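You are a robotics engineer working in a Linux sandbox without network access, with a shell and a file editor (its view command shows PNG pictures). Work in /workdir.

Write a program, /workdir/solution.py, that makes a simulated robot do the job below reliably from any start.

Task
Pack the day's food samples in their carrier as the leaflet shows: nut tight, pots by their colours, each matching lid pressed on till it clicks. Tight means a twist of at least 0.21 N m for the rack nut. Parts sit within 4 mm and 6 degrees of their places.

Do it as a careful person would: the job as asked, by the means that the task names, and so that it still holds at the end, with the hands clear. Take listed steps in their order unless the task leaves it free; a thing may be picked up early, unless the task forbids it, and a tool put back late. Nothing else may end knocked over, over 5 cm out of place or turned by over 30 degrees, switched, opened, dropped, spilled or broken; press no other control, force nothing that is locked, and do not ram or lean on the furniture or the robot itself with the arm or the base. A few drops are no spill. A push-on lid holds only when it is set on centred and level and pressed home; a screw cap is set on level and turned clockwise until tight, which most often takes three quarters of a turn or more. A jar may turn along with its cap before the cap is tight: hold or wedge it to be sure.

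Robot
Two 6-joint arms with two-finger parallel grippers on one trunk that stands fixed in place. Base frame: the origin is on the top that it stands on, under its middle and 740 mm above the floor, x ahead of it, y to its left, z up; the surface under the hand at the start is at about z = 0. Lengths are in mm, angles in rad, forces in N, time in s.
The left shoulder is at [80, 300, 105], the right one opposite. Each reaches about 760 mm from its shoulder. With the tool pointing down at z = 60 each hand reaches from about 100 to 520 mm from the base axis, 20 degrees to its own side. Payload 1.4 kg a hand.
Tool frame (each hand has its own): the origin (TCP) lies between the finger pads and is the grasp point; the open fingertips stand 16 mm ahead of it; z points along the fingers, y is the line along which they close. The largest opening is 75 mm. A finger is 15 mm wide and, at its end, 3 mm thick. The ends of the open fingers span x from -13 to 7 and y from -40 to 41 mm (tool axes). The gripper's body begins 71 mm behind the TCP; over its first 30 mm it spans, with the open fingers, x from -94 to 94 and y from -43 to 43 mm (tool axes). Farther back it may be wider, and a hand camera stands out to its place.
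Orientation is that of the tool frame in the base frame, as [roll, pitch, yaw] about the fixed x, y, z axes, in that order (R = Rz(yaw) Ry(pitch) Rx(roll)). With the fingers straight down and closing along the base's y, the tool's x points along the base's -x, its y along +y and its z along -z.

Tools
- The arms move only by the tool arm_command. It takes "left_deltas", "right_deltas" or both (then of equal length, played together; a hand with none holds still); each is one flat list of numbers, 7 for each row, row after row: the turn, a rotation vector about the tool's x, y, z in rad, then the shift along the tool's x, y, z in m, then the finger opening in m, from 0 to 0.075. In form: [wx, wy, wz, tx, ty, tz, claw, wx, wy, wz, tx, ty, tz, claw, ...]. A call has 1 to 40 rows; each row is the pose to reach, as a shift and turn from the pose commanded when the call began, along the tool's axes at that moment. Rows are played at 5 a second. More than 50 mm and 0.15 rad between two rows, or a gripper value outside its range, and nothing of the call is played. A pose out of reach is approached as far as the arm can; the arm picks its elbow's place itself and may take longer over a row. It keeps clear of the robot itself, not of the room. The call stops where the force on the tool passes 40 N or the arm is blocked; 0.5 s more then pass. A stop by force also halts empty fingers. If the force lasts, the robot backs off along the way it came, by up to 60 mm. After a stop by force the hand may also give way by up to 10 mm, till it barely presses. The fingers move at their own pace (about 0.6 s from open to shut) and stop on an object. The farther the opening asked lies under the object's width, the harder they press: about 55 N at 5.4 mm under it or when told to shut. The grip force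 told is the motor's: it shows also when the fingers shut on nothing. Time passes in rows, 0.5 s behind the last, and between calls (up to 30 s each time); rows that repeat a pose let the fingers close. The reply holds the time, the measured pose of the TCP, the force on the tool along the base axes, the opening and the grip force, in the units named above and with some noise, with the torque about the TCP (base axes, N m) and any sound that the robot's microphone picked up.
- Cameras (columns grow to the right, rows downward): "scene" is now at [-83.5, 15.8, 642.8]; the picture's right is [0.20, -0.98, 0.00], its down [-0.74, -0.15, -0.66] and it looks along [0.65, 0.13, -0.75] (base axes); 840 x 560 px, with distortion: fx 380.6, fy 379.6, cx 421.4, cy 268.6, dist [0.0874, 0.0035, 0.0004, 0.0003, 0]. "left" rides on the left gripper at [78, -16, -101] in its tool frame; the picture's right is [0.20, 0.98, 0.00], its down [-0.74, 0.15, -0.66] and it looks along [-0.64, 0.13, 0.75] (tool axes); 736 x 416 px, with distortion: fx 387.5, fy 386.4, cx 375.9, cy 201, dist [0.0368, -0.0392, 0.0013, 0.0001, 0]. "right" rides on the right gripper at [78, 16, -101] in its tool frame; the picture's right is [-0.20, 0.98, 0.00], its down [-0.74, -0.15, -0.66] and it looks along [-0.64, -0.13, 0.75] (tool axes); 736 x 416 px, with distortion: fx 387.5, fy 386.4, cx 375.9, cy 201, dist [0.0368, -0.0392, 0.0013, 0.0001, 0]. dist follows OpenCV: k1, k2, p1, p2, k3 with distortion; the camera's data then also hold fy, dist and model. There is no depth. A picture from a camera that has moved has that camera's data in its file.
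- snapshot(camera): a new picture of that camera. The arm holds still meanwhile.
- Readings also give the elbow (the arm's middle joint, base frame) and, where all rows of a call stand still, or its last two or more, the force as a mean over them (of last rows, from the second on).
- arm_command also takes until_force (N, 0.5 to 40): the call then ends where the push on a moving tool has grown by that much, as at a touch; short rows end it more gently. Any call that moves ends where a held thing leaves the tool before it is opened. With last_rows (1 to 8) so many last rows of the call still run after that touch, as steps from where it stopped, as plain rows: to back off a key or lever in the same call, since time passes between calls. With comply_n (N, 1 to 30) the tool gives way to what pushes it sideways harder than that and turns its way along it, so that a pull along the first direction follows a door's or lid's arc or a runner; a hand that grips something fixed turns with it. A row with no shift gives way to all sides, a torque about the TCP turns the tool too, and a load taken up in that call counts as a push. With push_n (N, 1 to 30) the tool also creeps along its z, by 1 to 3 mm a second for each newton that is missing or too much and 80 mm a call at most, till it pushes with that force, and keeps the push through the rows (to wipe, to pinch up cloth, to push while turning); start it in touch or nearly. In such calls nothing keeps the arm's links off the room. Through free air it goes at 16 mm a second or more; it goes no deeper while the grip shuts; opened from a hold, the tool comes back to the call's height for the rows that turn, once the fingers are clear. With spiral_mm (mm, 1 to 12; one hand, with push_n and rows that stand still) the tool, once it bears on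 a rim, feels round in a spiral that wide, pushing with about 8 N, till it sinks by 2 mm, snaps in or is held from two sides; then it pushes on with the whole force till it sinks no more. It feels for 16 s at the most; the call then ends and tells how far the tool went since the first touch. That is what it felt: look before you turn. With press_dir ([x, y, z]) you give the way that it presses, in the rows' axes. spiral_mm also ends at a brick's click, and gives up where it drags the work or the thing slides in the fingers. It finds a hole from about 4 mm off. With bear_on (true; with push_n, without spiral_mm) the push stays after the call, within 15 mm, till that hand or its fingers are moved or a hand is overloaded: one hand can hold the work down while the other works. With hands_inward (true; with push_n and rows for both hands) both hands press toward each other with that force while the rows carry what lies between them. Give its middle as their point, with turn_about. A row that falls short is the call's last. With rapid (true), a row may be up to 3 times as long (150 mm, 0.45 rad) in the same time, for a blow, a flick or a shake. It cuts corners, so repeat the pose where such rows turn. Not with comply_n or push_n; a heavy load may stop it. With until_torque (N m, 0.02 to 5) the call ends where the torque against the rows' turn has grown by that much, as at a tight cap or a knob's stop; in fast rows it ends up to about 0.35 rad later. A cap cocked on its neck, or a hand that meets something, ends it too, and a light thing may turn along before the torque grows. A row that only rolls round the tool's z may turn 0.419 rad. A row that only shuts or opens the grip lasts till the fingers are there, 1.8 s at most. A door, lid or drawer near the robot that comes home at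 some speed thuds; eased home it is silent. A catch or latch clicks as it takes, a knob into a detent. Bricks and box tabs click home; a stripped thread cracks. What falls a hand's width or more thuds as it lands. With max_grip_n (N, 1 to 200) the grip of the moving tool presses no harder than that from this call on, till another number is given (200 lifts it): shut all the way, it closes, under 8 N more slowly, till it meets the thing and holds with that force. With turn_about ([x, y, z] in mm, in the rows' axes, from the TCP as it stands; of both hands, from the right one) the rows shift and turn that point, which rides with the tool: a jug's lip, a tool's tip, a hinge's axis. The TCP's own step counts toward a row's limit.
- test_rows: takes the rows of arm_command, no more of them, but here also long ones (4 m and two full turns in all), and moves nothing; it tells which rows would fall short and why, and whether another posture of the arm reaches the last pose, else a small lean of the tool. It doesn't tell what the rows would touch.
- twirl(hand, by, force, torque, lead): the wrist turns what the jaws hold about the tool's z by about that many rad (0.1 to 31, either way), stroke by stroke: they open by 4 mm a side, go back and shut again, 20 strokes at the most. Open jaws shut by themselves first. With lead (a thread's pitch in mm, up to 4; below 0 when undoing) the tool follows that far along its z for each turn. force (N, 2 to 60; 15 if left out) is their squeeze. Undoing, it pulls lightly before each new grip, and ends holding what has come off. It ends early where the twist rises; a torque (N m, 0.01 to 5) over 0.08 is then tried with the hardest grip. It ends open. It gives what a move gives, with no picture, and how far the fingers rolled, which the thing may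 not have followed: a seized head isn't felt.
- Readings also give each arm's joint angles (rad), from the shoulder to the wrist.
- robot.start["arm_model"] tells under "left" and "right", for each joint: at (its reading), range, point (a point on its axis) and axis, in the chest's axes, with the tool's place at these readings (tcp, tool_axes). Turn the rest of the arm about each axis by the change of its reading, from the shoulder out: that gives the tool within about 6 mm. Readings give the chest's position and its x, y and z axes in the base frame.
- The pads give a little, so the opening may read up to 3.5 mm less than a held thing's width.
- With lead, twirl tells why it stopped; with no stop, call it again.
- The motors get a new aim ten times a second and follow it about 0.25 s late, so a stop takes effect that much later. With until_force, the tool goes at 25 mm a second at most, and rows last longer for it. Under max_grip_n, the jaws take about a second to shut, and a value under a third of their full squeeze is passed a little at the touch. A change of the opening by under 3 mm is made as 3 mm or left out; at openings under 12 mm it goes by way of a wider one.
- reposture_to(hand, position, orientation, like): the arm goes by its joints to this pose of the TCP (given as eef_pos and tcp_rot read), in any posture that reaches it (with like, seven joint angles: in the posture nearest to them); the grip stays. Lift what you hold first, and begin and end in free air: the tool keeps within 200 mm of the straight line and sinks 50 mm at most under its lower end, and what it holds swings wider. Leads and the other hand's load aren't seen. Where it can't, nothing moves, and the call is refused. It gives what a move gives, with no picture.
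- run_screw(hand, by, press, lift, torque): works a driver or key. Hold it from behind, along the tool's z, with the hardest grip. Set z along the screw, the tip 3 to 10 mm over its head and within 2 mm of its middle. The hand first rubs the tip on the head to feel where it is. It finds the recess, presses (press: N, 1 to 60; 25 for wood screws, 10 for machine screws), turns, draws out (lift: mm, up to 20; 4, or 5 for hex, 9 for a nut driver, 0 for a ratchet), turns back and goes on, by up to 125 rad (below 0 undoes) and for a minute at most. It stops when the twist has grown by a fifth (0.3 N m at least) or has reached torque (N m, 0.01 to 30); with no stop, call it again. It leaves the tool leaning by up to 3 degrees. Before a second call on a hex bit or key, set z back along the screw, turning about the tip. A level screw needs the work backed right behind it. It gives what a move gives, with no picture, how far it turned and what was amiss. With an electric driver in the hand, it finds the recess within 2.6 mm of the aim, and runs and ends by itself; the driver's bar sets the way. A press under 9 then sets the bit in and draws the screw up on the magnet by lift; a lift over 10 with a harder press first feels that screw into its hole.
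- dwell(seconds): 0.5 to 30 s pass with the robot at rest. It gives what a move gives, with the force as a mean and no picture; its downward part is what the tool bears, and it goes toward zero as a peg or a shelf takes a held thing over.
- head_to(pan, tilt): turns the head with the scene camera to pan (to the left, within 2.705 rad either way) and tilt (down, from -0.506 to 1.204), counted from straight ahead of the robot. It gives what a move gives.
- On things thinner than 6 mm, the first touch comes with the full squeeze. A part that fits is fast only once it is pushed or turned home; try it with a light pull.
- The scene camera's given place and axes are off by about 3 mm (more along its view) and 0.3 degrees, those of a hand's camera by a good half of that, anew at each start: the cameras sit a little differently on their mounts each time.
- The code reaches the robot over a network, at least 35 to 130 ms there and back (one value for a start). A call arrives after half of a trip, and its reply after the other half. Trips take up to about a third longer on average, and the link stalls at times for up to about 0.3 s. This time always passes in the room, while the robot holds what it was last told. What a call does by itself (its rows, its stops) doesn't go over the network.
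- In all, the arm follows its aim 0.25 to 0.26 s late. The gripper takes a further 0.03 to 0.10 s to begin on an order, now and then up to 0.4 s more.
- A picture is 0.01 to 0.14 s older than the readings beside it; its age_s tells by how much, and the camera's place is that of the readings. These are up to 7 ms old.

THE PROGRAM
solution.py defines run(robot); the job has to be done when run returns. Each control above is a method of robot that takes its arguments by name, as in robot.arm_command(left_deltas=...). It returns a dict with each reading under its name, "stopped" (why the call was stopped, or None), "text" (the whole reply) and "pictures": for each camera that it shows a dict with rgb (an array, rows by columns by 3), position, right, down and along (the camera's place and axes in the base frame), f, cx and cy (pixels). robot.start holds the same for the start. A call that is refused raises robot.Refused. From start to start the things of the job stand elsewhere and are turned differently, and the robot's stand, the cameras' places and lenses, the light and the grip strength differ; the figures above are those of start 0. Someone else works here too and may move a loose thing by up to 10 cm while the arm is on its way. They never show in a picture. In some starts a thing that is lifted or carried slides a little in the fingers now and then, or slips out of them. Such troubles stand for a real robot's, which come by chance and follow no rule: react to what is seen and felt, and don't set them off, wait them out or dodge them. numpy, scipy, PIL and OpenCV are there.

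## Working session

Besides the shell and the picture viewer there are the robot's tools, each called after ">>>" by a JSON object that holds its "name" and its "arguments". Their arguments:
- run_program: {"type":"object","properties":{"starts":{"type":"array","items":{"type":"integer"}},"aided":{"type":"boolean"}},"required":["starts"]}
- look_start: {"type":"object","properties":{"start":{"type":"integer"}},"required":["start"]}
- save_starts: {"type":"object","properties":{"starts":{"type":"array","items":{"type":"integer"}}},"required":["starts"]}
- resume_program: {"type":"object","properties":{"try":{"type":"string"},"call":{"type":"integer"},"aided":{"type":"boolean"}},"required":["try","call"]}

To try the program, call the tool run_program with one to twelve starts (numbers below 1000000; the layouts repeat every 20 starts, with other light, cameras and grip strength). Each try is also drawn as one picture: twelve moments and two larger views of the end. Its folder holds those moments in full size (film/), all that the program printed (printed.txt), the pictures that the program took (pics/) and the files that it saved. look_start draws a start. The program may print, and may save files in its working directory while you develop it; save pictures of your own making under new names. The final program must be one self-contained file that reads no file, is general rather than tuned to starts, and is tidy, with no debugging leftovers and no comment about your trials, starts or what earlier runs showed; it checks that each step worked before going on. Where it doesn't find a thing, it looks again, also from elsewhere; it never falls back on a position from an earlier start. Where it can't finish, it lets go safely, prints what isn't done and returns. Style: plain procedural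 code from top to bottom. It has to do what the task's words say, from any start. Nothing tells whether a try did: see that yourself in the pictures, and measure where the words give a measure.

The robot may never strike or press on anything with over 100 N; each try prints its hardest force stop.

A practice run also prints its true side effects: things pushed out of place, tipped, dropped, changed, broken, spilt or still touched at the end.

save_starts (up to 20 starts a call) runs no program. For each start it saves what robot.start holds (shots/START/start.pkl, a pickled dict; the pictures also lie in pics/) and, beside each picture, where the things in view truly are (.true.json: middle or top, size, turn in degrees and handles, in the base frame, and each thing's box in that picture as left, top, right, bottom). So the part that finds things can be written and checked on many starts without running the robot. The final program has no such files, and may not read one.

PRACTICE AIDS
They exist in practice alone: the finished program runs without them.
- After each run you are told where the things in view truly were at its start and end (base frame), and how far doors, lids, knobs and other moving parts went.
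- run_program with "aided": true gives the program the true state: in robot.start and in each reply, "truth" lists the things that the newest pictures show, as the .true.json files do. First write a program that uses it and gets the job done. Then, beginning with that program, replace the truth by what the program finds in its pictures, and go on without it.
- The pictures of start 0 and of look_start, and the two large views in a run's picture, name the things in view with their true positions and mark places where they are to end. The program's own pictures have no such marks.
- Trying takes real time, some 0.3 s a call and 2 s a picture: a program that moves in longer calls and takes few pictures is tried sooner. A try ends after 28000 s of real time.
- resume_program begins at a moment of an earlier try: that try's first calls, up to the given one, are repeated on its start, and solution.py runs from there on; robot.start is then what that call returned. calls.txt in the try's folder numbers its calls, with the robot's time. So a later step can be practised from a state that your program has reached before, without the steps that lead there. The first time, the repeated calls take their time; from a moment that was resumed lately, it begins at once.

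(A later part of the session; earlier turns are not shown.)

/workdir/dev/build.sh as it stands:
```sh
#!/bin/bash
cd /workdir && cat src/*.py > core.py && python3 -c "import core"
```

>>> {"name": "run_program", "arguments": {"starts": [3002,3011,3012,3013,3019,3015,3022,3031,3032,3033,3039,3051], "aided": true}}

```text
start 3002: the program ran to its end; ended at 1274 s after 484 calls; force stops 0; side effects: none; picture: runs/063_start3002/film.png
truly, at the start (base frame, mm): sample carrier middle [363.0, 102.0, 53.0], turned -3.0 degrees; cold pack middle [246.0, 349.0, 15.0], turned -83.0 degrees; cold pack middle [318.0, 357.0, 15.0], turned -83.0 degrees; pot rack middle [427.0, 370.0, 33.0], turned -83.0 degrees; lentil sample pot middle [375.0, -205.0, 37.0], turned -91.0 degrees; omelette sample pot middle [246.0, -122.0, 37.0], turned -91.0 degrees; salad sample pot middle [376.0, -125.0, 37.0], turned -91.0 degrees; custard sample pot middle [245.0, -201.0, 37.0], turned -91.0 degrees; rack nut middle [248.0, -57.0, 11.0], turned -91.0 degrees; red pot lid middle [312.0, -83.0, 10.0], turned -91.0 degrees; blue pot lid middle [470.0, -59.0, 10.0], turned -128.0 degrees; green pot lid middle [444.0, -206.0, 10.0], turned -91.0 degrees; yellow pot lid middle [310.0, -168.0, 10.0], turned -91.0 degrees; cold pack tray middle [358.0, 362.0, 6.0], turned -83.0 degrees; red napkin middle [323.0, -395.0, 25.0], its own corners [[270.0, -303.0, 6.0], [270.0, -448.0, 7.0], [350.0, -487.0, 49.0], [384.0, -307.0, 6.0]], 35% lying open; cane basket middle [295.0, -378.0, 20.0], turned -90.0 degrees
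truly, at the end (base frame, mm): sample carrier middle [416.0, 108.0, 53.0], turned -3.0 degrees; cold pack middle [420.0, 147.0, 21.0], turned 177.0 degrees; cold pack middle [413.0, 66.0, 21.0], turned 177.0 degrees; pot rack middle [415.0, 108.0, 71.0], turned 176.0 degrees; lentil sample pot middle [373.0, 151.0, 65.0], turned -59.0 degrees; omelette sample pot middle [463.0, 144.0, 65.0], turned -30.0 degrees; salad sample pot middle [367.0, 70.0, 65.0], turned -70.0 degrees; custard sample pot middle [459.0, 65.0, 65.0], turned -45.0 degrees; rack nut middle [416.0, 108.0, 98.0], turned -75.0 degrees; red pot lid middle [373.0, 151.0, 97.0], turned -93.0 degrees; blue pot lid middle [463.0, 144.0, 97.0], turned -58.0 degrees; green pot lid middle [367.0, 70.0, 97.0], turned 20.0 degrees; yellow pot lid middle [459.0, 65.0, 97.0], turned -93.0 degrees; red napkin middle [323.0, -395.0, 25.0], its own corners [[270.0, -303.0, 6.0], [270.0, -448.0, 7.0], [350.0, -487.0, 49.0], [384.0, -307.0, 6.0]], 35% lying open; cane basket middle [295.0, -378.0, 20.0], turned -90.0 degrees; cold pack tray middle [358.0, 362.0, 6.0], turned -83.0 degrees

start 3011: the program ran to its end; ended at 1186 s after 429 calls; force stops 0; side effects: none; picture: runs/063_start3011/film.png
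truly, at the start (base frame, mm): sample carrier middle [299.0, 122.0, 53.0], turned 89.0 degrees; cold pack middle [248.0, 368.0, 15.0], turned -88.0 degrees; cold pack middle [320.0, 370.0, 15.0], turned -88.0 degrees; pot rack middle [430.0, 374.0, 33.0], turned -88.0 degrees; lentil sample pot middle [375.0, -189.0, 37.0], turned -88.0 degrees; omelette sample pot middle [243.0, -114.0, 37.0], turned -88.0 degrees; salad sample pot middle [373.0, -109.0, 37.0], turned -88.0 degrees; custard sample pot middle [246.0, -194.0, 37.0], turned -88.0 degrees; rack nut middle [229.0, -59.0, 11.0], turned 3.0 degrees; red pot lid middle [306.0, -71.0, 10.0], turned -88.0 degrees; blue pot lid middle [441.0, -56.0, 10.0], turned -88.0 degrees; green pot lid middle [445.0, -186.0, 10.0], turned -88.0 degrees; yellow pot lid middle [309.0, -156.0, 10.0], turned -88.0 degrees; cold pack tray middle [360.0, 372.0, 6.0], turned -88.0 degrees; red napkin middle [323.0, -395.0, 25.0], its own corners [[270.0, -303.0, 6.0], [270.0, -448.0, 7.0], [350.0, -487.0, 49.0], [384.0, -307.0, 6.0]], 35% lying open; cane basket middle [295.0, -378.0, 20.0], turned -90.0 degrees
truly, at the end (base frame, mm): sample carrier middle [299.0, 122.0, 53.0], turned 89.0 degrees; cold pack middle [259.0, 123.0, 21.0], turned -91.0 degrees; pot rack middle [298.0, 122.0, 71.0], turned -91.0 degrees; lentil sample pot middle [257.0, 78.0, 65.0], turned -53.0 degrees; omelette sample pot middle [259.0, 168.0, 65.0], turned -69.0 degrees; salad sample pot middle [338.0, 75.0, 65.0], turned -12.0 degrees; custard sample pot middle [340.0, 167.0, 65.0], turned -20.0 degrees; rack nut middle [299.0, 122.0, 98.0], turned -22.0 degrees; red pot lid middle [257.0, 78.0, 97.0], turned -54.0 degrees; blue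 pot lid middle [259.0, 168.0, 97.0], turned -92.0 degrees; green pot lid middle [338.0, 75.0, 97.0], turned 36.0 degrees; yellow pot lid middle [340.0, 167.0, 97.0], turned 117.0 degrees; red napkin middle [323.0, -395.0, 25.0], its own corners [[270.0, -303.0, 6.0], [270.0, -448.0, 7.0], [350.0, -487.0, 49.0], [384.0, -307.0, 6.0]], 35% lying open; cane basket middle [295.0, -378.0, 20.0], turned -90.0 degrees; cold pack tray middle [360.0, 372.0, 6.0], turned -88.0 degrees; teal t-shirt middle [457.0, 609.0, 48.0], its own corners (two of the hem, then the upper outer ends) [[466.0, 515.0, 8.0], [439.0, 619.0, 6.0], [586.0, 528.0, 16.0], [398.0, 540.0, 5.0]], the middle of its top edge [490.0, 719.0, 9.0], 12% lying open

start 3012: the program ran to its end; ended at 1553 s after 539 calls; force stops 0; side effects: none; picture: runs/063_start3012/film.png
truly, at the start (base frame, mm): sample carrier middle [327.0, 125.0, 53.0], turned -90.0 degrees; cold pack middle [244.0, 369.0, 15.0], turned -91.0 degrees; cold pack middle [316.0, 368.0, 15.0], turned -91.0 degrees; pot rack middle [426.0, 366.0, 33.0], turned -91.0 degrees; lentil sample pot middle [390.0, -200.0, 37.0], turned -90.0 degrees; omelette sample pot middle [260.0, -120.0, 37.0], turned -90.0 degrees; salad sample pot middle [390.0, -120.0, 37.0], turned -90.0 degrees; custard sample pot middle [260.0, -200.0, 37.0], turned -90.0 degrees; rack nut middle [260.0, -55.0, 11.0], turned -90.0 degrees; red pot lid middle [325.0, -80.0, 10.0], turned -90.0 degrees; blue pot lid middle [406.0, -49.0, 10.0], turned 150.0 degrees; green pot lid middle [481.0, -151.0, 10.0], turned -61.0 degrees; yellow pot lid middle [325.0, -165.0, 10.0], turned -90.0 degrees; cold pack tray middle [356.0, 367.0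, 6.0], turned -91.0 degrees; red napkin middle [323.0, -395.0, 25.0], its own corners [[270.0, -303.0, 6.0], [270.0, -448.0, 7.0], [350.0, -487.0, 49.0], [384.0, -307.0, 6.0]], 35% lying open; cane basket middle [295.0, -378.0, 20.0], turned -90.0 degrees
truly, at the end (base frame, mm): sample carrier middle [327.0, 125.0, 53.0], turned -90.0 degrees; cold pack middle [288.0, 124.0, 21.0], turned -90.0 degrees; cold pack middle [367.0, 125.0, 21.0], turned 90.0 degrees; pot rack middle [327.0, 125.0, 71.0], turned -91.0 degrees; lentil sample pot middle [368.0, 171.0, 65.0], turned -19.0 degrees; omelette sample pot middle [367.0, 78.0, 65.0], turned -54.0 degrees; salad sample pot middle [287.0, 170.0, 65.0], turned 176.0 degrees; custard sample pot middle [287.0, 80.0, 65.0], turned -62.0 degrees; rack nut middle [327.0, 125.0, 98.0], turned 160.0 degrees; red pot lid middle [368.0, 171.0, 97.0], turned -54.0 degrees; blue pot lid middle [367.0, 78.0, 97.0], turned -135.0 degrees; green pot lid middle [287.0, 170.0, 97.0], turned -44.0 degrees; yellow pot lid middle [287.0, 80.0, 97.0], turned -47.0 degrees; red napkin middle [323.0, -395.0, 25.0], its own corners [[270.0, -303.0, 6.0], [270.0, -448.0, 7.0], [350.0, -487.0, 49.0], [384.0, -307.0, 6.0]], 35% lying open; cane basket middle [295.0, -378.0, 20.0], turned -90.0 degrees; cold pack tray middle [356.0, 367.0, 6.0], turned -91.0 degrees

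start 3013: the program ran to its end; ended at 1220 s after 453 calls; force stops 0; side effects: none; picture: runs/063_start3013/film.png
truly, at the start (base frame, mm): sample carrier middle [263.0, -19.0, 53.0], turned 98.0 degrees; cold pack middle [153.0, 220.0, 15.0], turned -90.0 degrees; cold pack middle [225.0, 220.0, 15.0], turned -90.0 degrees; pot rack middle [335.0, 220.0, 33.0], turned -90.0 degrees; lentil sample pot middle [290.0, -350.0, 37.0], turned -90.0 degrees; omelette sample pot middle [160.0, -270.0, 37.0], turned -90.0 degrees; salad sample pot middle [290.0, -270.0, 37.0], turned -90.0 degrees; rack nut middle [160.0, -205.0, 11.0], turned -90.0 degrees; red pot lid middle [225.0, -230.0, 10.0], turned -90.0 degrees; blue pot lid middle [370.0, -198.0, 10.0], turned 1.0 degrees; green pot lid middle [360.0, -350.0, 10.0], turned -90.0 degrees; yellow pot lid middle [225.0, -315.0, 10.0], turned -90.0 degrees; sample pot tray middle [265.0, -280.0, 5.0], turned -90.0 degrees; teal t-shirt middle [357.0, 459.0, 48.0], its own corners (two of the hem, then the upper outer ends) [[366.0, 365.0, 8.0], [339.0, 469.0, 6.0], [486.0, 378.0, 16.0], [298.0, 390.0, 5.0]], the middle of its top edge [390.0, 569.0, 9.0], 12% lying open; cold pack tray middle [265.0, 220.0, 6.0], turned -90.0 degrees; laundry basket middle [380.0, 467.0, 43.0], turned -90.0 degrees
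truly, at the end (base frame, mm): sample carrier middle [263.0, -19.0, 53.0], turned 98.0 degrees; cold pack middle [223.0, -23.0, 21.0], turned -82.0 degrees; cold pack middle [303.0, -12.0, 21.0], turned -83.0 degrees; pot rack middle [263.0, -20.0, 71.0], turned -82.0 degrees; lentil sample pot middle [229.0, -70.0, 65.0], turned -26.0 degrees; omelette sample pot middle [216.0, 21.0, 65.0], turned 72.0 degrees; salad sample pot middle [309.0, -59.0, 65.0], turned -91.0 degrees; custard sample pot middle [296.0, 30.0, 65.0], turned 36.0 degrees; rack nut middle [263.0, -19.0, 98.0], turned -167.0 degrees; red pot lid middle [229.0, -70.0, 97.0], turned -144.0 degrees; blue pot lid middle [216.0, 21.0, 97.0], turned -14.0 degrees; green pot lid middle [309.0, -59.0, 97.0], turned -98.0 degrees; yellow pot lid middle [296.0, 30.0, 97.0], turned 8.0 degrees; red napkin middle [223.0, -545.0, 25.0], its own corners [[170.0, -453.0, 6.0], [170.0, -598.0, 7.0], [250.0, -637.0, 49.0], [284.0, -457.0, 6.0]], 35% lying open; cane basket middle [195.0, -528.0, 20.0], turned -90.0 degrees; teal t-shirt middle [357.0, 459.0, 48.0], its own corners (two of the hem, then the upper outer ends) [[366.0, 365.0, 8.0], [339.0, 469.0, 6.0], [486.0, 378.0, 16.0], [298.0, 390.0, 5.0]], the middle of its top edge [390.0, 569.0, 9.0], 12% lying open

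start 3019: the program ran to its end; ended at 1194 s after 463 calls; force stops 0; side effects: none; picture: runs/063_start3019/film.png
truly, at the start (base frame, mm): sample carrier middle [255.0, -27.0, 53.0], turned -160.0 degrees; cold pack middle [153.0, 244.0, 15.0], turned -90.0 degrees; cold pack middle [225.0, 220.0, 15.0], turned -90.0 degrees; pot rack middle [335.0, 220.0, 33.0], turned -90.0 degrees; lentil sample pot middle [290.0, -350.0, 37.0], turned -90.0 degrees; omelette sample pot middle [160.0, -270.0, 37.0], turned -90.0 degrees; salad sample pot middle [290.0, -270.0, 37.0], turned -90.0 degrees; custard sample pot middle [160.0, -350.0, 37.0], turned -90.0 degrees; rack nut middle [160.0, -205.0, 11.0], turned -90.0 degrees; red pot lid middle [225.0, -230.0, 10.0], turned -90.0 degrees; blue pot lid middle [360.0, -220.0, 10.0], turned -90.0 degrees; green pot lid middle [360.0, -350.0, 10.0], turned -90.0 degrees; yellow pot lid middle [225.0, -315.0, 10.0], turned -90.0 degrees; sample pot tray middle [265.0, -280.0, 5.0], turned -90.0 degrees; teal t-shirt middle [357.0, 459.0, 48.0], its own corners (two of the hem, then the upper outer ends) [[366.0, 365.0, 8.0], [339.0, 469.0, 6.0], [486.0, 378.0, 16.0], [298.0, 390.0, 5.0]], the middle of its top edge [390.0, 569.0, 9.0], 12% lying open; cold pack tray middle [265.0, 220.0, 6.0], turned -90.0 degrees
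truly, at the end (base frame, mm): sample carrier middle [255.0, -27.0, 53.0], turned -160.0 degrees; cold pack middle [242.0, 9.0, 21.0], turned -160.0 degrees; cold pack middle [267.0, -65.0, 21.0], turned 20.0 degrees; pot rack middle [254.0, -26.0, 71.0], turned -160.0 degrees; lentil sample pot middle [312.0, -49.0, 65.0], turned -37.0 degrees; omelette sample pot middle [226.0, -80.0, 65.0], turned -138.0 degrees; salad sample pot middle [284.0, 26.0, 65.0], turned -51.0 degrees; custard sample pot middle [198.0, -4.0, 65.0], turned -56.0 degrees; rack nut middle [255.0, -27.0, 98.0], turned -160.0 degrees; red pot lid middle [312.0, -49.0, 97.0], turned -67.0 degrees; blue pot lid middle [226.0, -80.0, 97.0], turned -118.0 degrees; green pot lid middle [284.0, 26.0, 97.0], turned 126.0 degrees; yellow pot lid middle [198.0, -4.0, 97.0], turned 6.0 degrees; red napkin middle [223.0, -545.0, 25.0], its own corners [[170.0, -453.0, 6.0], [170.0, -598.0, 7.0], [250.0, -637.0, 49.0], [284.0, -457.0, 6.0]], 35% lying open; cane basket middle [195.0, -528.0, 20.0], turned -90.0 degrees; teal t-shirt middle [357.0, 459.0, 48.0], its own corners (two of the hem, then the upper outer ends) [[366.0, 365.0, 8.0], [339.0, 469.0, 6.0], [486.0, 378.0, 16.0], [298.0, 390.0, 5.0]], the middle of its top edge [390.0, 569.0, 9.0], 12% lying open

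start 3015: the program ran to its end; ended at 1260 s after 480 calls; force stops 0; side effects: none; picture: runs/063_start3015/film.png
truly, at the start (base frame, mm): sample carrier middle [381.0, 19.0, 53.0], turned -178.0 degrees; cold pack middle [231.0, 268.0, 15.0], turned -88.0 degrees; cold pack middle [303.0, 270.0, 15.0], turned -88.0 degrees; pot rack middle [413.0, 275.0, 33.0], turned -88.0 degrees; lentil sample pot middle [382.0, -288.0, 37.0], turned -85.0 degrees; omelette sample pot middle [245.0, -219.0, 37.0], turned -85.0 degrees; salad sample pot middle [375.0, -208.0, 37.0], turned -85.0 degrees; custard sample pot middle [252.0, -299.0, 37.0], turned -85.0 degrees; rack nut middle [240.0, -154.0, 11.0], turned -85.0 degrees; red pot lid middle [307.0, -174.0, 10.0], turned -85.0 degrees; blue pot lid middle [440.0, -152.0, 10.0], turned -85.0 degrees; green pot lid middle [452.0, -281.0, 10.0], turned -85.0 degrees; yellow pot lid middle [314.0, -258.0, 10.0], turned -85.0 degrees; cold pack tray middle [343.0, 272.0, 6.0], turned -88.0 degrees; sample pot tray middle [351.0, -220.0, 5.0], turned -85.0 degrees; teal t-shirt middle [457.0, 509.0, 48.0], its own corners (two of the hem, then the upper outer ends) [[466.0, 415.0, 8.0], [439.0, 519.0, 6.0], [586.0, 428.0, 16.0], [398.0, 440.0, 5.0]], the middle of its top edge [490.0, 619.0, 9.0], 12% lying open
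truly, at the end (base frame, mm): sample carrier middle [381.0, 19.0, 53.0], turned -178.0 degrees; cold pack middle [379.0, 58.0, 21.0], turned 2.0 degrees; pot rack middle [382.0, 19.0, 71.0], turned -178.0 degrees; lentil sample pot middle [428.0, -21.0, 65.0], turned -98.0 degrees; omelette sample pot middle [337.0, -22.0, 65.0], turned -66.0 degrees; salad sample pot middle [426.0, 60.0, 65.0], turned -59.0 degrees; custard sample pot middle [334.0, 57.0, 65.0], turned 8.0 degrees; rack nut middle [381.0, 19.0, 98.0], turned -153.0 degrees; red pot lid middle [428.0, -21.0, 97.0], turned -68.0 degrees; blue pot lid middle [337.0, -22.0, 97.0], turned -50.0 degrees; green pot lid middle [426.0, 60.0, 97.0], turned -132.0 degrees; yellow pot lid middle [334.0, 57.0, 97.0], turned -37.0 degrees; cane basket middle [295.0, -478.0, 20.0], turned -90.0 degrees; red napkin middle [323.0, -495.0, 25.0], its own corners [[270.0, -403.0, 6.0], [270.0, -548.0, 7.0], [350.0, -587.0, 49.0], [384.0, -407.0, 6.0]], 35% lying open; teal t-shirt middle [457.0, 509.0, 48.0], its own corners (two of the hem, then the upper outer ends) [[466.0, 415.0, 8.0], [439.0, 519.0, 6.0], [586.0, 428.0, 16.0], [398.0, 440.0, 5.0]], the middle of its top edge [490.0, 619.0, 9.0], 12% lying open; laundry basket middle [480.0, 517.0, 43.0], turned -90.0 degrees

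start 3022: the program ran to its end; ended at 1305 s after 487 calls; force stops 0; side effects: none; picture: runs/063_start3022/film.png
truly, at the start (base frame, mm): sample carrier middle [363.0, 102.0, 53.0], turned -3.0 degrees; cold pack middle [246.0, 349.0, 15.0], turned -83.0 degrees; cold pack middle [318.0, 357.0, 15.0], turned -83.0 degrees; pot rack middle [427.0, 370.0, 33.0], turned -83.0 degrees; lentil sample pot middle [375.0, -205.0, 37.0], turned -91.0 degrees; omelette sample pot middle [246.0, -122.0, 37.0], turned -91.0 degrees; salad sample pot middle [376.0, -125.0, 37.0], turned -91.0 degrees; custard sample pot middle [245.0, -201.0, 37.0], turned -91.0 degrees; rack nut middle [248.0, -57.0, 11.0], turned -91.0 degrees; red pot lid middle [312.0, -83.0, 10.0], turned -91.0 degrees; blue pot lid middle [470.0, -59.0, 10.0], turned -128.0 degrees; green pot lid middle [444.0, -206.0, 10.0], turned -91.0 degrees; yellow pot lid middle [310.0, -168.0, 10.0], turned -91.0 degrees; cold pack tray middle [358.0, 362.0, 6.0], turned -83.0 degrees; red napkin middle [323.0, -395.0, 25.0], its own corners [[270.0, -303.0, 6.0], [270.0, -448.0, 7.0], [350.0, -487.0, 49.0], [384.0, -307.0, 6.0]], 35% lying open; cane basket middle [295.0, -378.0, 20.0], turned -90.0 degrees
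truly, at the end (base frame, mm): sample carrier middle [363.0, 102.0, 53.0], turned -3.0 degrees; cold pack middle [366.0, 142.0, 21.0], turned -3.0 degrees; pot rack middle [364.0, 101.0, 71.0], turned 177.0 degrees; lentil sample pot middle [320.0, 145.0, 65.0], turned 65.0 degrees; omelette sample pot middle [411.0, 138.0, 65.0], turned -19.0 degrees; salad sample pot middle [315.0, 64.0, 65.0], turned -65.0 degrees; custard sample pot middle [407.0, 59.0, 65.0], turned -67.0 degrees; rack nut middle [363.0, 102.0, 98.0], turned -165.0 degrees; red pot lid middle [320.0, 145.0, 97.0], turned -52.0 degrees; blue pot lid middle [411.0, 138.0, 97.0], turned -92.0 degrees; green pot lid middle [315.0, 64.0, 97.0], turned 8.0 degrees; yellow pot lid middle [407.0, 59.0, 97.0], turned -106.0 degrees; red napkin middle [323.0, -395.0, 25.0], its own corners [[270.0, -303.0, 6.0], [270.0, -448.0, 7.0], [350.0, -487.0, 49.0], [384.0, -307.0, 6.0]], 35% lying open; cane basket middle [295.0, -378.0, 20.0], turned -90.0 degrees; cold pack tray middle [358.0, 362.0, 6.0], turned -83.0 degrees; teal t-shirt middle [457.0, 609.0, 48.0], its own corners (two of the hem, then the upper outer ends) [[466.0, 515.0, 8.0], [439.0, 619.0, 6.0], [586.0, 528.0, 16.0], [398.0, 540.0, 5.0]], the middle of its top edge [490.0, 719.0, 9.0], 12% lying open

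start 3031: the program ran to its end; ended at 1186 s after 451 calls; force stops 0; side effects: none; picture: runs/063_start3031/film.png
truly, at the start (base frame, mm): sample carrier middle [299.0, 122.0, 53.0], turned 89.0 degrees; cold pack middle [248.0, 368.0, 15.0], turned -88.0 degrees; cold pack middle [320.0, 370.0, 15.0], turned -88.0 degrees; pot rack middle [430.0, 374.0, 33.0], turned -88.0 degrees; lentil sample pot middle [375.0, -189.0, 37.0], turned -88.0 degrees; omelette sample pot middle [243.0, -114.0, 37.0], turned -88.0 degrees; salad sample pot middle [373.0, -109.0, 37.0], turned -88.0 degrees; custard sample pot middle [246.0, -194.0, 37.0], turned -88.0 degrees; rack nut middle [229.0, -59.0, 11.0], turned 3.0 degrees; red pot lid middle [306.0, -71.0, 10.0], turned -88.0 degrees; blue pot lid middle [441.0, -56.0, 10.0], turned -88.0 degrees; green pot lid middle [445.0, -186.0, 10.0], turned -88.0 degrees; yellow pot lid middle [309.0, -156.0, 10.0], turned -88.0 degrees; cold pack tray middle [360.0, 372.0, 6.0], turned -88.0 degrees; red napkin middle [323.0, -395.0, 25.0], its own corners [[270.0, -303.0, 6.0], [270.0, -448.0, 7.0], [350.0, -487.0, 49.0], [384.0, -307.0, 6.0]], 35% lying open; cane basket middle [295.0, -378.0, 20.0], turned -90.0 degrees
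truly, at the end (base frame, mm): sample carrier middle [298.0, 122.0, 53.0], turned 89.0 degrees; cold pack middle [338.0, 122.0, 21.0], turned -91.0 degrees; cold pack middle [258.0, 122.0, 21.0], turned 89.0 degrees; pot rack middle [299.0, 122.0, 71.0], turned -91.0 degrees; lentil sample pot middle [257.0, 76.0, 65.0], turned -42.0 degrees; omelette sample pot middle [259.0, 169.0, 65.0], turned -72.0 degrees; salad sample pot middle [338.0, 76.0, 65.0], turned -24.0 degrees; custard sample pot middle [340.0, 167.0, 65.0], turned 2.0 degrees; rack nut middle [298.0, 122.0, 98.0], turned -25.0 degrees; red pot lid middle [257.0, 76.0, 97.0], turned -88.0 degrees; blue pot lid middle [259.0, 169.0, 97.0], turned -66.0 degrees; green pot lid middle [338.0, 76.0, 97.0], turned -55.0 degrees; yellow pot lid middle [340.0, 167.0, 97.0], turned -65.0 degrees; red napkin middle [323.0, -395.0, 25.0], its own corners [[270.0, -303.0, 6.0], [270.0, -448.0, 7.0], [350.0, -487.0, 49.0], [384.0, -307.0, 6.0]], 35% lying open; cane basket middle [295.0, -378.0, 20.0], turned -90.0 degrees; cold pack tray middle [360.0, 372.0, 6.0], turned -88.0 degrees

start 3032: the program ran to its end; ended at 1279 s after 471 calls; force stops 0; side effects: none; picture: runs/063_start3032/film.png
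truly, at the start (base frame, mm): sample carrier middle [327.0, 125.0, 53.0], turned -90.0 degrees; cold pack middle [244.0, 369.0, 15.0], turned -91.0 degrees; cold pack middle [316.0, 368.0, 15.0], turned -91.0 degrees; pot rack middle [426.0, 366.0, 33.0], turned -91.0 degrees; lentil sample pot middle [390.0, -200.0, 37.0], turned -90.0 degrees; omelette sample pot middle [260.0, -120.0, 37.0], turned -90.0 degrees; salad sample pot middle [390.0, -120.0, 37.0], turned -90.0 degrees; custard sample pot middle [260.0, -200.0, 37.0], turned -90.0 degrees; rack nut middle [260.0, -55.0, 11.0], turned -90.0 degrees; red pot lid middle [325.0, -80.0, 10.0], turned -90.0 degrees; blue pot lid middle [406.0, -49.0, 10.0], turned 150.0 degrees; green pot lid middle [481.0, -151.0, 10.0], turned -61.0 degrees; yellow pot lid middle [325.0, -165.0, 10.0], turned -90.0 degrees; cold pack tray middle [356.0, 367.0, 6.0], turned -91.0 degrees; red napkin middle [323.0, -395.0, 25.0], its own corners [[270.0, -303.0, 6.0], [270.0, -448.0, 7.0], [350.0, -487.0, 49.0], [384.0, -307.0, 6.0]], 35% lying open; cane basket middle [295.0, -378.0, 20.0], turned -90.0 degrees
truly, at the end (base frame, mm): sample carrier middle [327.0, 125.0, 53.0], turned -90.0 degrees; cold pack middle [288.0, 125.0, 21.0], turned 90.0 degrees; cold pack middle [367.0, 125.0, 21.0], turned 90.0 degrees; pot rack middle [328.0, 125.0, 71.0], turned -90.0 degrees; lentil sample pot middle [369.0, 172.0, 65.0], turned -60.0 degrees; omelette sample pot middle [366.0, 78.0, 65.0], turned -49.0 degrees; salad sample pot middle [287.0, 172.0, 65.0], turned -24.0 degrees; custard sample pot middle [288.0, 80.0, 65.0], turned -66.0 degrees; rack nut middle [327.0, 125.0, 98.0], turned -41.0 degrees; red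 pot lid middle [369.0, 172.0, 97.0], turned -62.0 degrees; blue pot lid middle [366.0, 78.0, 97.0], turned 105.0 degrees; green pot lid middle [287.0, 172.0, 97.0], turned -52.0 degrees; yellow pot lid middle [288.0, 80.0, 97.0], turned -59.0 degrees; red napkin middle [323.0, -395.0, 25.0], its own corners [[270.0, -303.0, 6.0], [270.0, -448.0, 7.0], [350.0, -487.0, 49.0], [384.0, -307.0, 6.0]], 35% lying open; cane basket middle [295.0, -378.0, 20.0], turned -90.0 degrees; cold pack tray middle [356.0, 367.0, 6.0], turned -91.0 degrees

start 3033: the program ran to its end; ended at 1206 s after 465 calls; force stops 0; side effects: none; picture: runs/063_start3033/film.png
truly, at the start (base frame, mm): sample carrier middle [263.0, -19.0, 53.0], turned 98.0 degrees; cold pack middle [153.0, 220.0, 15.0], turned -90.0 degrees; cold pack middle [225.0, 220.0, 15.0], turned -90.0 degrees; pot rack middle [335.0, 220.0, 33.0], turned -90.0 degrees; lentil sample pot middle [290.0, -350.0, 37.0], turned -90.0 degrees; omelette sample pot middle [160.0, -270.0, 37.0], turned -90.0 degrees; salad sample pot middle [290.0, -270.0, 37.0], turned -90.0 degrees; rack nut middle [160.0, -205.0, 11.0], turned -90.0 degrees; red pot lid middle [225.0, -230.0, 10.0], turned -90.0 degrees; blue pot lid middle [370.0, -198.0, 10.0], turned 1.0 degrees; green pot lid middle [360.0, -350.0, 10.0], turned -90.0 degrees; yellow pot lid middle [225.0, -315.0, 10.0], turned -90.0 degrees; sample pot tray middle [265.0, -280.0, 5.0], turned -90.0 degrees; teal t-shirt middle [357.0, 459.0, 48.0], its own corners (two of the hem, then the upper outer ends) [[366.0, 365.0, 8.0], [339.0, 469.0, 6.0], [486.0, 378.0, 16.0], [298.0, 390.0, 5.0]], the middle of its top edge [390.0, 569.0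, 9.0], 12% lying open; cold pack tray middle [265.0, 220.0, 6.0], turned -90.0 degrees; laundry basket middle [380.0, 467.0, 43.0], turned -90.0 degrees
truly, at the end (base frame, mm): sample carrier middle [263.0, -20.0, 53.0], turned 98.0 degrees; cold pack middle [224.0, -25.0, 21.0], turned -82.0 degrees; cold pack middle [302.0, -15.0, 21.0], turned -82.0 degrees; pot rack middle [263.0, -19.0, 71.0], turned -82.0 degrees; lentil sample pot middle [231.0, -71.0, 65.0], turned -11.0 degrees; omelette sample pot middle [218.0, 20.0, 65.0], turned 66.0 degrees; salad sample pot middle [309.0, -61.0, 65.0], turned -80.0 degrees; custard sample pot middle [296.0, 30.0, 65.0], turned 32.0 degrees; rack nut middle [263.0, -20.0, 98.0], turned -152.0 degrees; red pot lid middle [231.0, -71.0, 97.0], turned -64.0 degrees; blue pot lid middle [218.0, 20.0, 97.0], turned -12.0 degrees; green pot lid middle [309.0, -61.0, 97.0], turned -114.0 degrees; yellow pot lid middle [296.0, 30.0, 97.0], turned 1.0 degrees; red napkin middle [223.0, -545.0, 25.0], its own corners [[170.0, -453.0, 6.0], [170.0, -598.0, 7.0], [250.0, -637.0, 49.0], [284.0, -457.0, 6.0]], 35% lying open; cane basket middle [195.0, -528.0, 20.0], turned -90.0 degrees; teal t-shirt middle [357.0, 459.0, 48.0], its own corners (two of the hem, then the upper outer ends) [[366.0, 365.0, 8.0], [339.0, 469.0, 6.0], [486.0, 378.0, 16.0], [298.0, 390.0, 5.0]], the middle of its top edge [390.0, 569.0, 9.0], 12% lying open

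start 3039: the program ran to its end; ended at 1242 s after 469 calls; force stops 0; side effects: none; picture: runs/063_start3039/film.png
truly, at the start (base frame, mm): sample carrier middle [255.0, -27.0, 53.0], turned -160.0 degrees; cold pack middle [153.0, 244.0, 15.0], turned -90.0 degrees; cold pack middle [225.0, 220.0, 15.0], turned -90.0 degrees; pot rack middle [335.0, 220.0, 33.0], turned -90.0 degrees; lentil sample pot middle [290.0, -350.0, 37.0], turned -90.0 degrees; omelette sample pot middle [160.0, -270.0, 37.0], turned -90.0 degrees; salad sample pot middle [290.0, -270.0, 37.0], turned -90.0 degrees; custard sample pot middle [160.0, -350.0, 37.0], turned -90.0 degrees; rack nut middle [160.0, -205.0, 11.0], turned -90.0 degrees; red pot lid middle [225.0, -230.0, 10.0], turned -90.0 degrees; blue pot lid middle [360.0, -220.0, 10.0], turned -90.0 degrees; green pot lid middle [360.0, -350.0, 10.0], turned -90.0 degrees; yellow pot lid middle [225.0, -315.0, 10.0], turned -90.0 degrees; sample pot tray middle [265.0, -280.0, 5.0], turned -90.0 degrees; teal t-shirt middle [357.0, 459.0, 48.0], its own corners (two of the hem, then the upper outer ends) [[366.0, 365.0, 8.0], [339.0, 469.0, 6.0], [486.0, 378.0, 16.0], [298.0, 390.0, 5.0]], the middle of its top edge [390.0, 569.0, 9.0], 12% lying open; cold pack tray middle [265.0, 220.0, 6.0], turned -90.0 degrees
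truly, at the end (base frame, mm): sample carrier middle [255.0, -27.0, 53.0], turned -160.0 degrees; cold pack middle [240.0, 9.0, 21.0], turned 20.0 degrees; cold pack middle [268.0, -66.0, 21.0], turned -160.0 degrees; pot rack middle [254.0, -27.0, 71.0], turned -160.0 degrees; lentil sample pot middle [311.0, -50.0, 65.0], turned -47.0 degrees; omelette sample pot middle [225.0, -81.0, 65.0], turned 5.0 degrees; salad sample pot middle [283.0, 25.0, 65.0], turned -29.0 degrees; custard sample pot middle [198.0, -6.0, 65.0], turned 107.0 degrees; rack nut middle [255.0, -27.0, 98.0], turned -150.0 degrees; red pot lid middle [311.0, -50.0, 97.0], turned -70.0 degrees; blue pot lid middle [225.0, -81.0, 97.0], turned -143.0 degrees; green pot lid middle [283.0, 25.0, 97.0], turned 75.0 degrees; yellow pot lid middle [198.0, -6.0, 97.0], turned 20.0 degrees; red napkin middle [223.0, -545.0, 25.0], its own corners [[170.0, -453.0, 6.0], [170.0, -598.0, 7.0], [250.0, -637.0, 49.0], [284.0, -457.0, 6.0]], 35% lying open; cane basket middle [195.0, -528.0, 20.0], turned -90.0 degrees; teal t-shirt middle [357.0, 459.0, 47.0], its own corners (two of the hem, then the upper outer ends) [[366.0, 365.0, 8.0], [339.0, 469.0, 6.0], [487.0, 379.0, 16.0], [298.0, 390.0, 5.0]], the middle of its top edge [390.0, 569.0, 9.0], 12% lying open

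start 3051: the program ran to its end; ended at 1184 s after 427 calls; force stops 0; side effects: none; picture: runs/063_start3051/film.png
truly, at the start (base frame, mm): sample carrier middle [299.0, 122.0, 53.0], turned 89.0 degrees; cold pack middle [248.0, 368.0, 15.0], turned -88.0 degrees; cold pack middle [320.0, 370.0, 15.0], turned -88.0 degrees; pot rack middle [430.0, 374.0, 33.0], turned -88.0 degrees; lentil sample pot middle [375.0, -189.0, 37.0], turned -88.0 degrees; omelette sample pot middle [243.0, -114.0, 37.0], turned -88.0 degrees; salad sample pot middle [373.0, -109.0, 37.0], turned -88.0 degrees; custard sample pot middle [246.0, -194.0, 37.0], turned -88.0 degrees; rack nut middle [229.0, -59.0, 11.0], turned 3.0 degrees; red pot lid middle [306.0, -71.0, 10.0], turned -88.0 degrees; blue pot lid middle [441.0, -56.0, 10.0], turned -88.0 degrees; green pot lid middle [445.0, -186.0, 10.0], turned -88.0 degrees; yellow pot lid middle [309.0, -156.0, 10.0], turned -88.0 degrees; cold pack tray middle [360.0, 372.0, 6.0], turned -88.0 degrees; red napkin middle [323.0, -395.0, 25.0], its own corners [[270.0, -303.0, 6.0], [270.0, -448.0, 7.0], [350.0, -487.0, 49.0], [384.0, -307.0, 6.0]], 35% lying open; cane basket middle [295.0, -378.0, 20.0], turned -90.0 degrees
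truly, at the end (base frame, mm): sample carrier middle [299.0, 122.0, 53.0], turned 89.0 degrees; cold pack middle [258.0, 123.0, 21.0], turned -91.0 degrees; cold pack middle [337.0, 120.0, 21.0], turned 89.0 degrees; pot rack middle [298.0, 122.0, 71.0], turned -91.0 degrees; lentil sample pot middle [258.0, 76.0, 65.0], turned -32.0 degrees; omelette sample pot middle [260.0, 169.0, 65.0], turned -59.0 degrees; salad sample pot middle [338.0, 75.0, 65.0], turned -21.0 degrees; custard sample pot middle [341.0, 167.0, 65.0], turned -18.0 degrees; rack nut middle [299.0, 122.0, 98.0], turned -21.0 degrees; red pot lid middle [258.0, 76.0, 97.0], turned -70.0 degrees; blue pot lid middle [260.0, 169.0, 97.0], turned -53.0 degrees; green pot lid middle [338.0, 75.0, 97.0], turned 29.0 degrees; yellow pot lid middle [341.0, 167.0, 97.0], turned -36.0 degrees; red napkin middle [323.0, -395.0, 25.0], its own corners [[270.0, -303.0, 6.0], [270.0, -448.0, 7.0], [350.0, -487.0, 49.0], [384.0, -307.0, 6.0]], 35% lying open; cane basket middle [295.0, -378.0, 20.0], turned -90.0 degrees; cold pack tray middle [360.0, 372.0, 6.0], turned -88.0 degrees
```

```bash
cd /workdir; dev/build.sh; diff core.py /tmp/clean_v4.py && echo same; cp core.py solution.py; wc solution.py; python3 /tmp/unused.py; grep -n "truth\|open(\|pickle\|imwrite\|np.save\|np.load" solution.py; free -m; nproc
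```

```text
same
 2008 12255 93125 solution.py
unused top []
dups []
1883:def still_open(pairs):
1938:            if not still_open(pairs):
1946:            move(next_plan(still_open(pairs)))
1954:    return not still_open(pairs)
1994:    return ['the lids'] if still_open(lids) else []
               total        used        free      shared  buff/cache   available
Mem:            3984         473        3055          13         751        3511
Swap:              0           0           0
2
```

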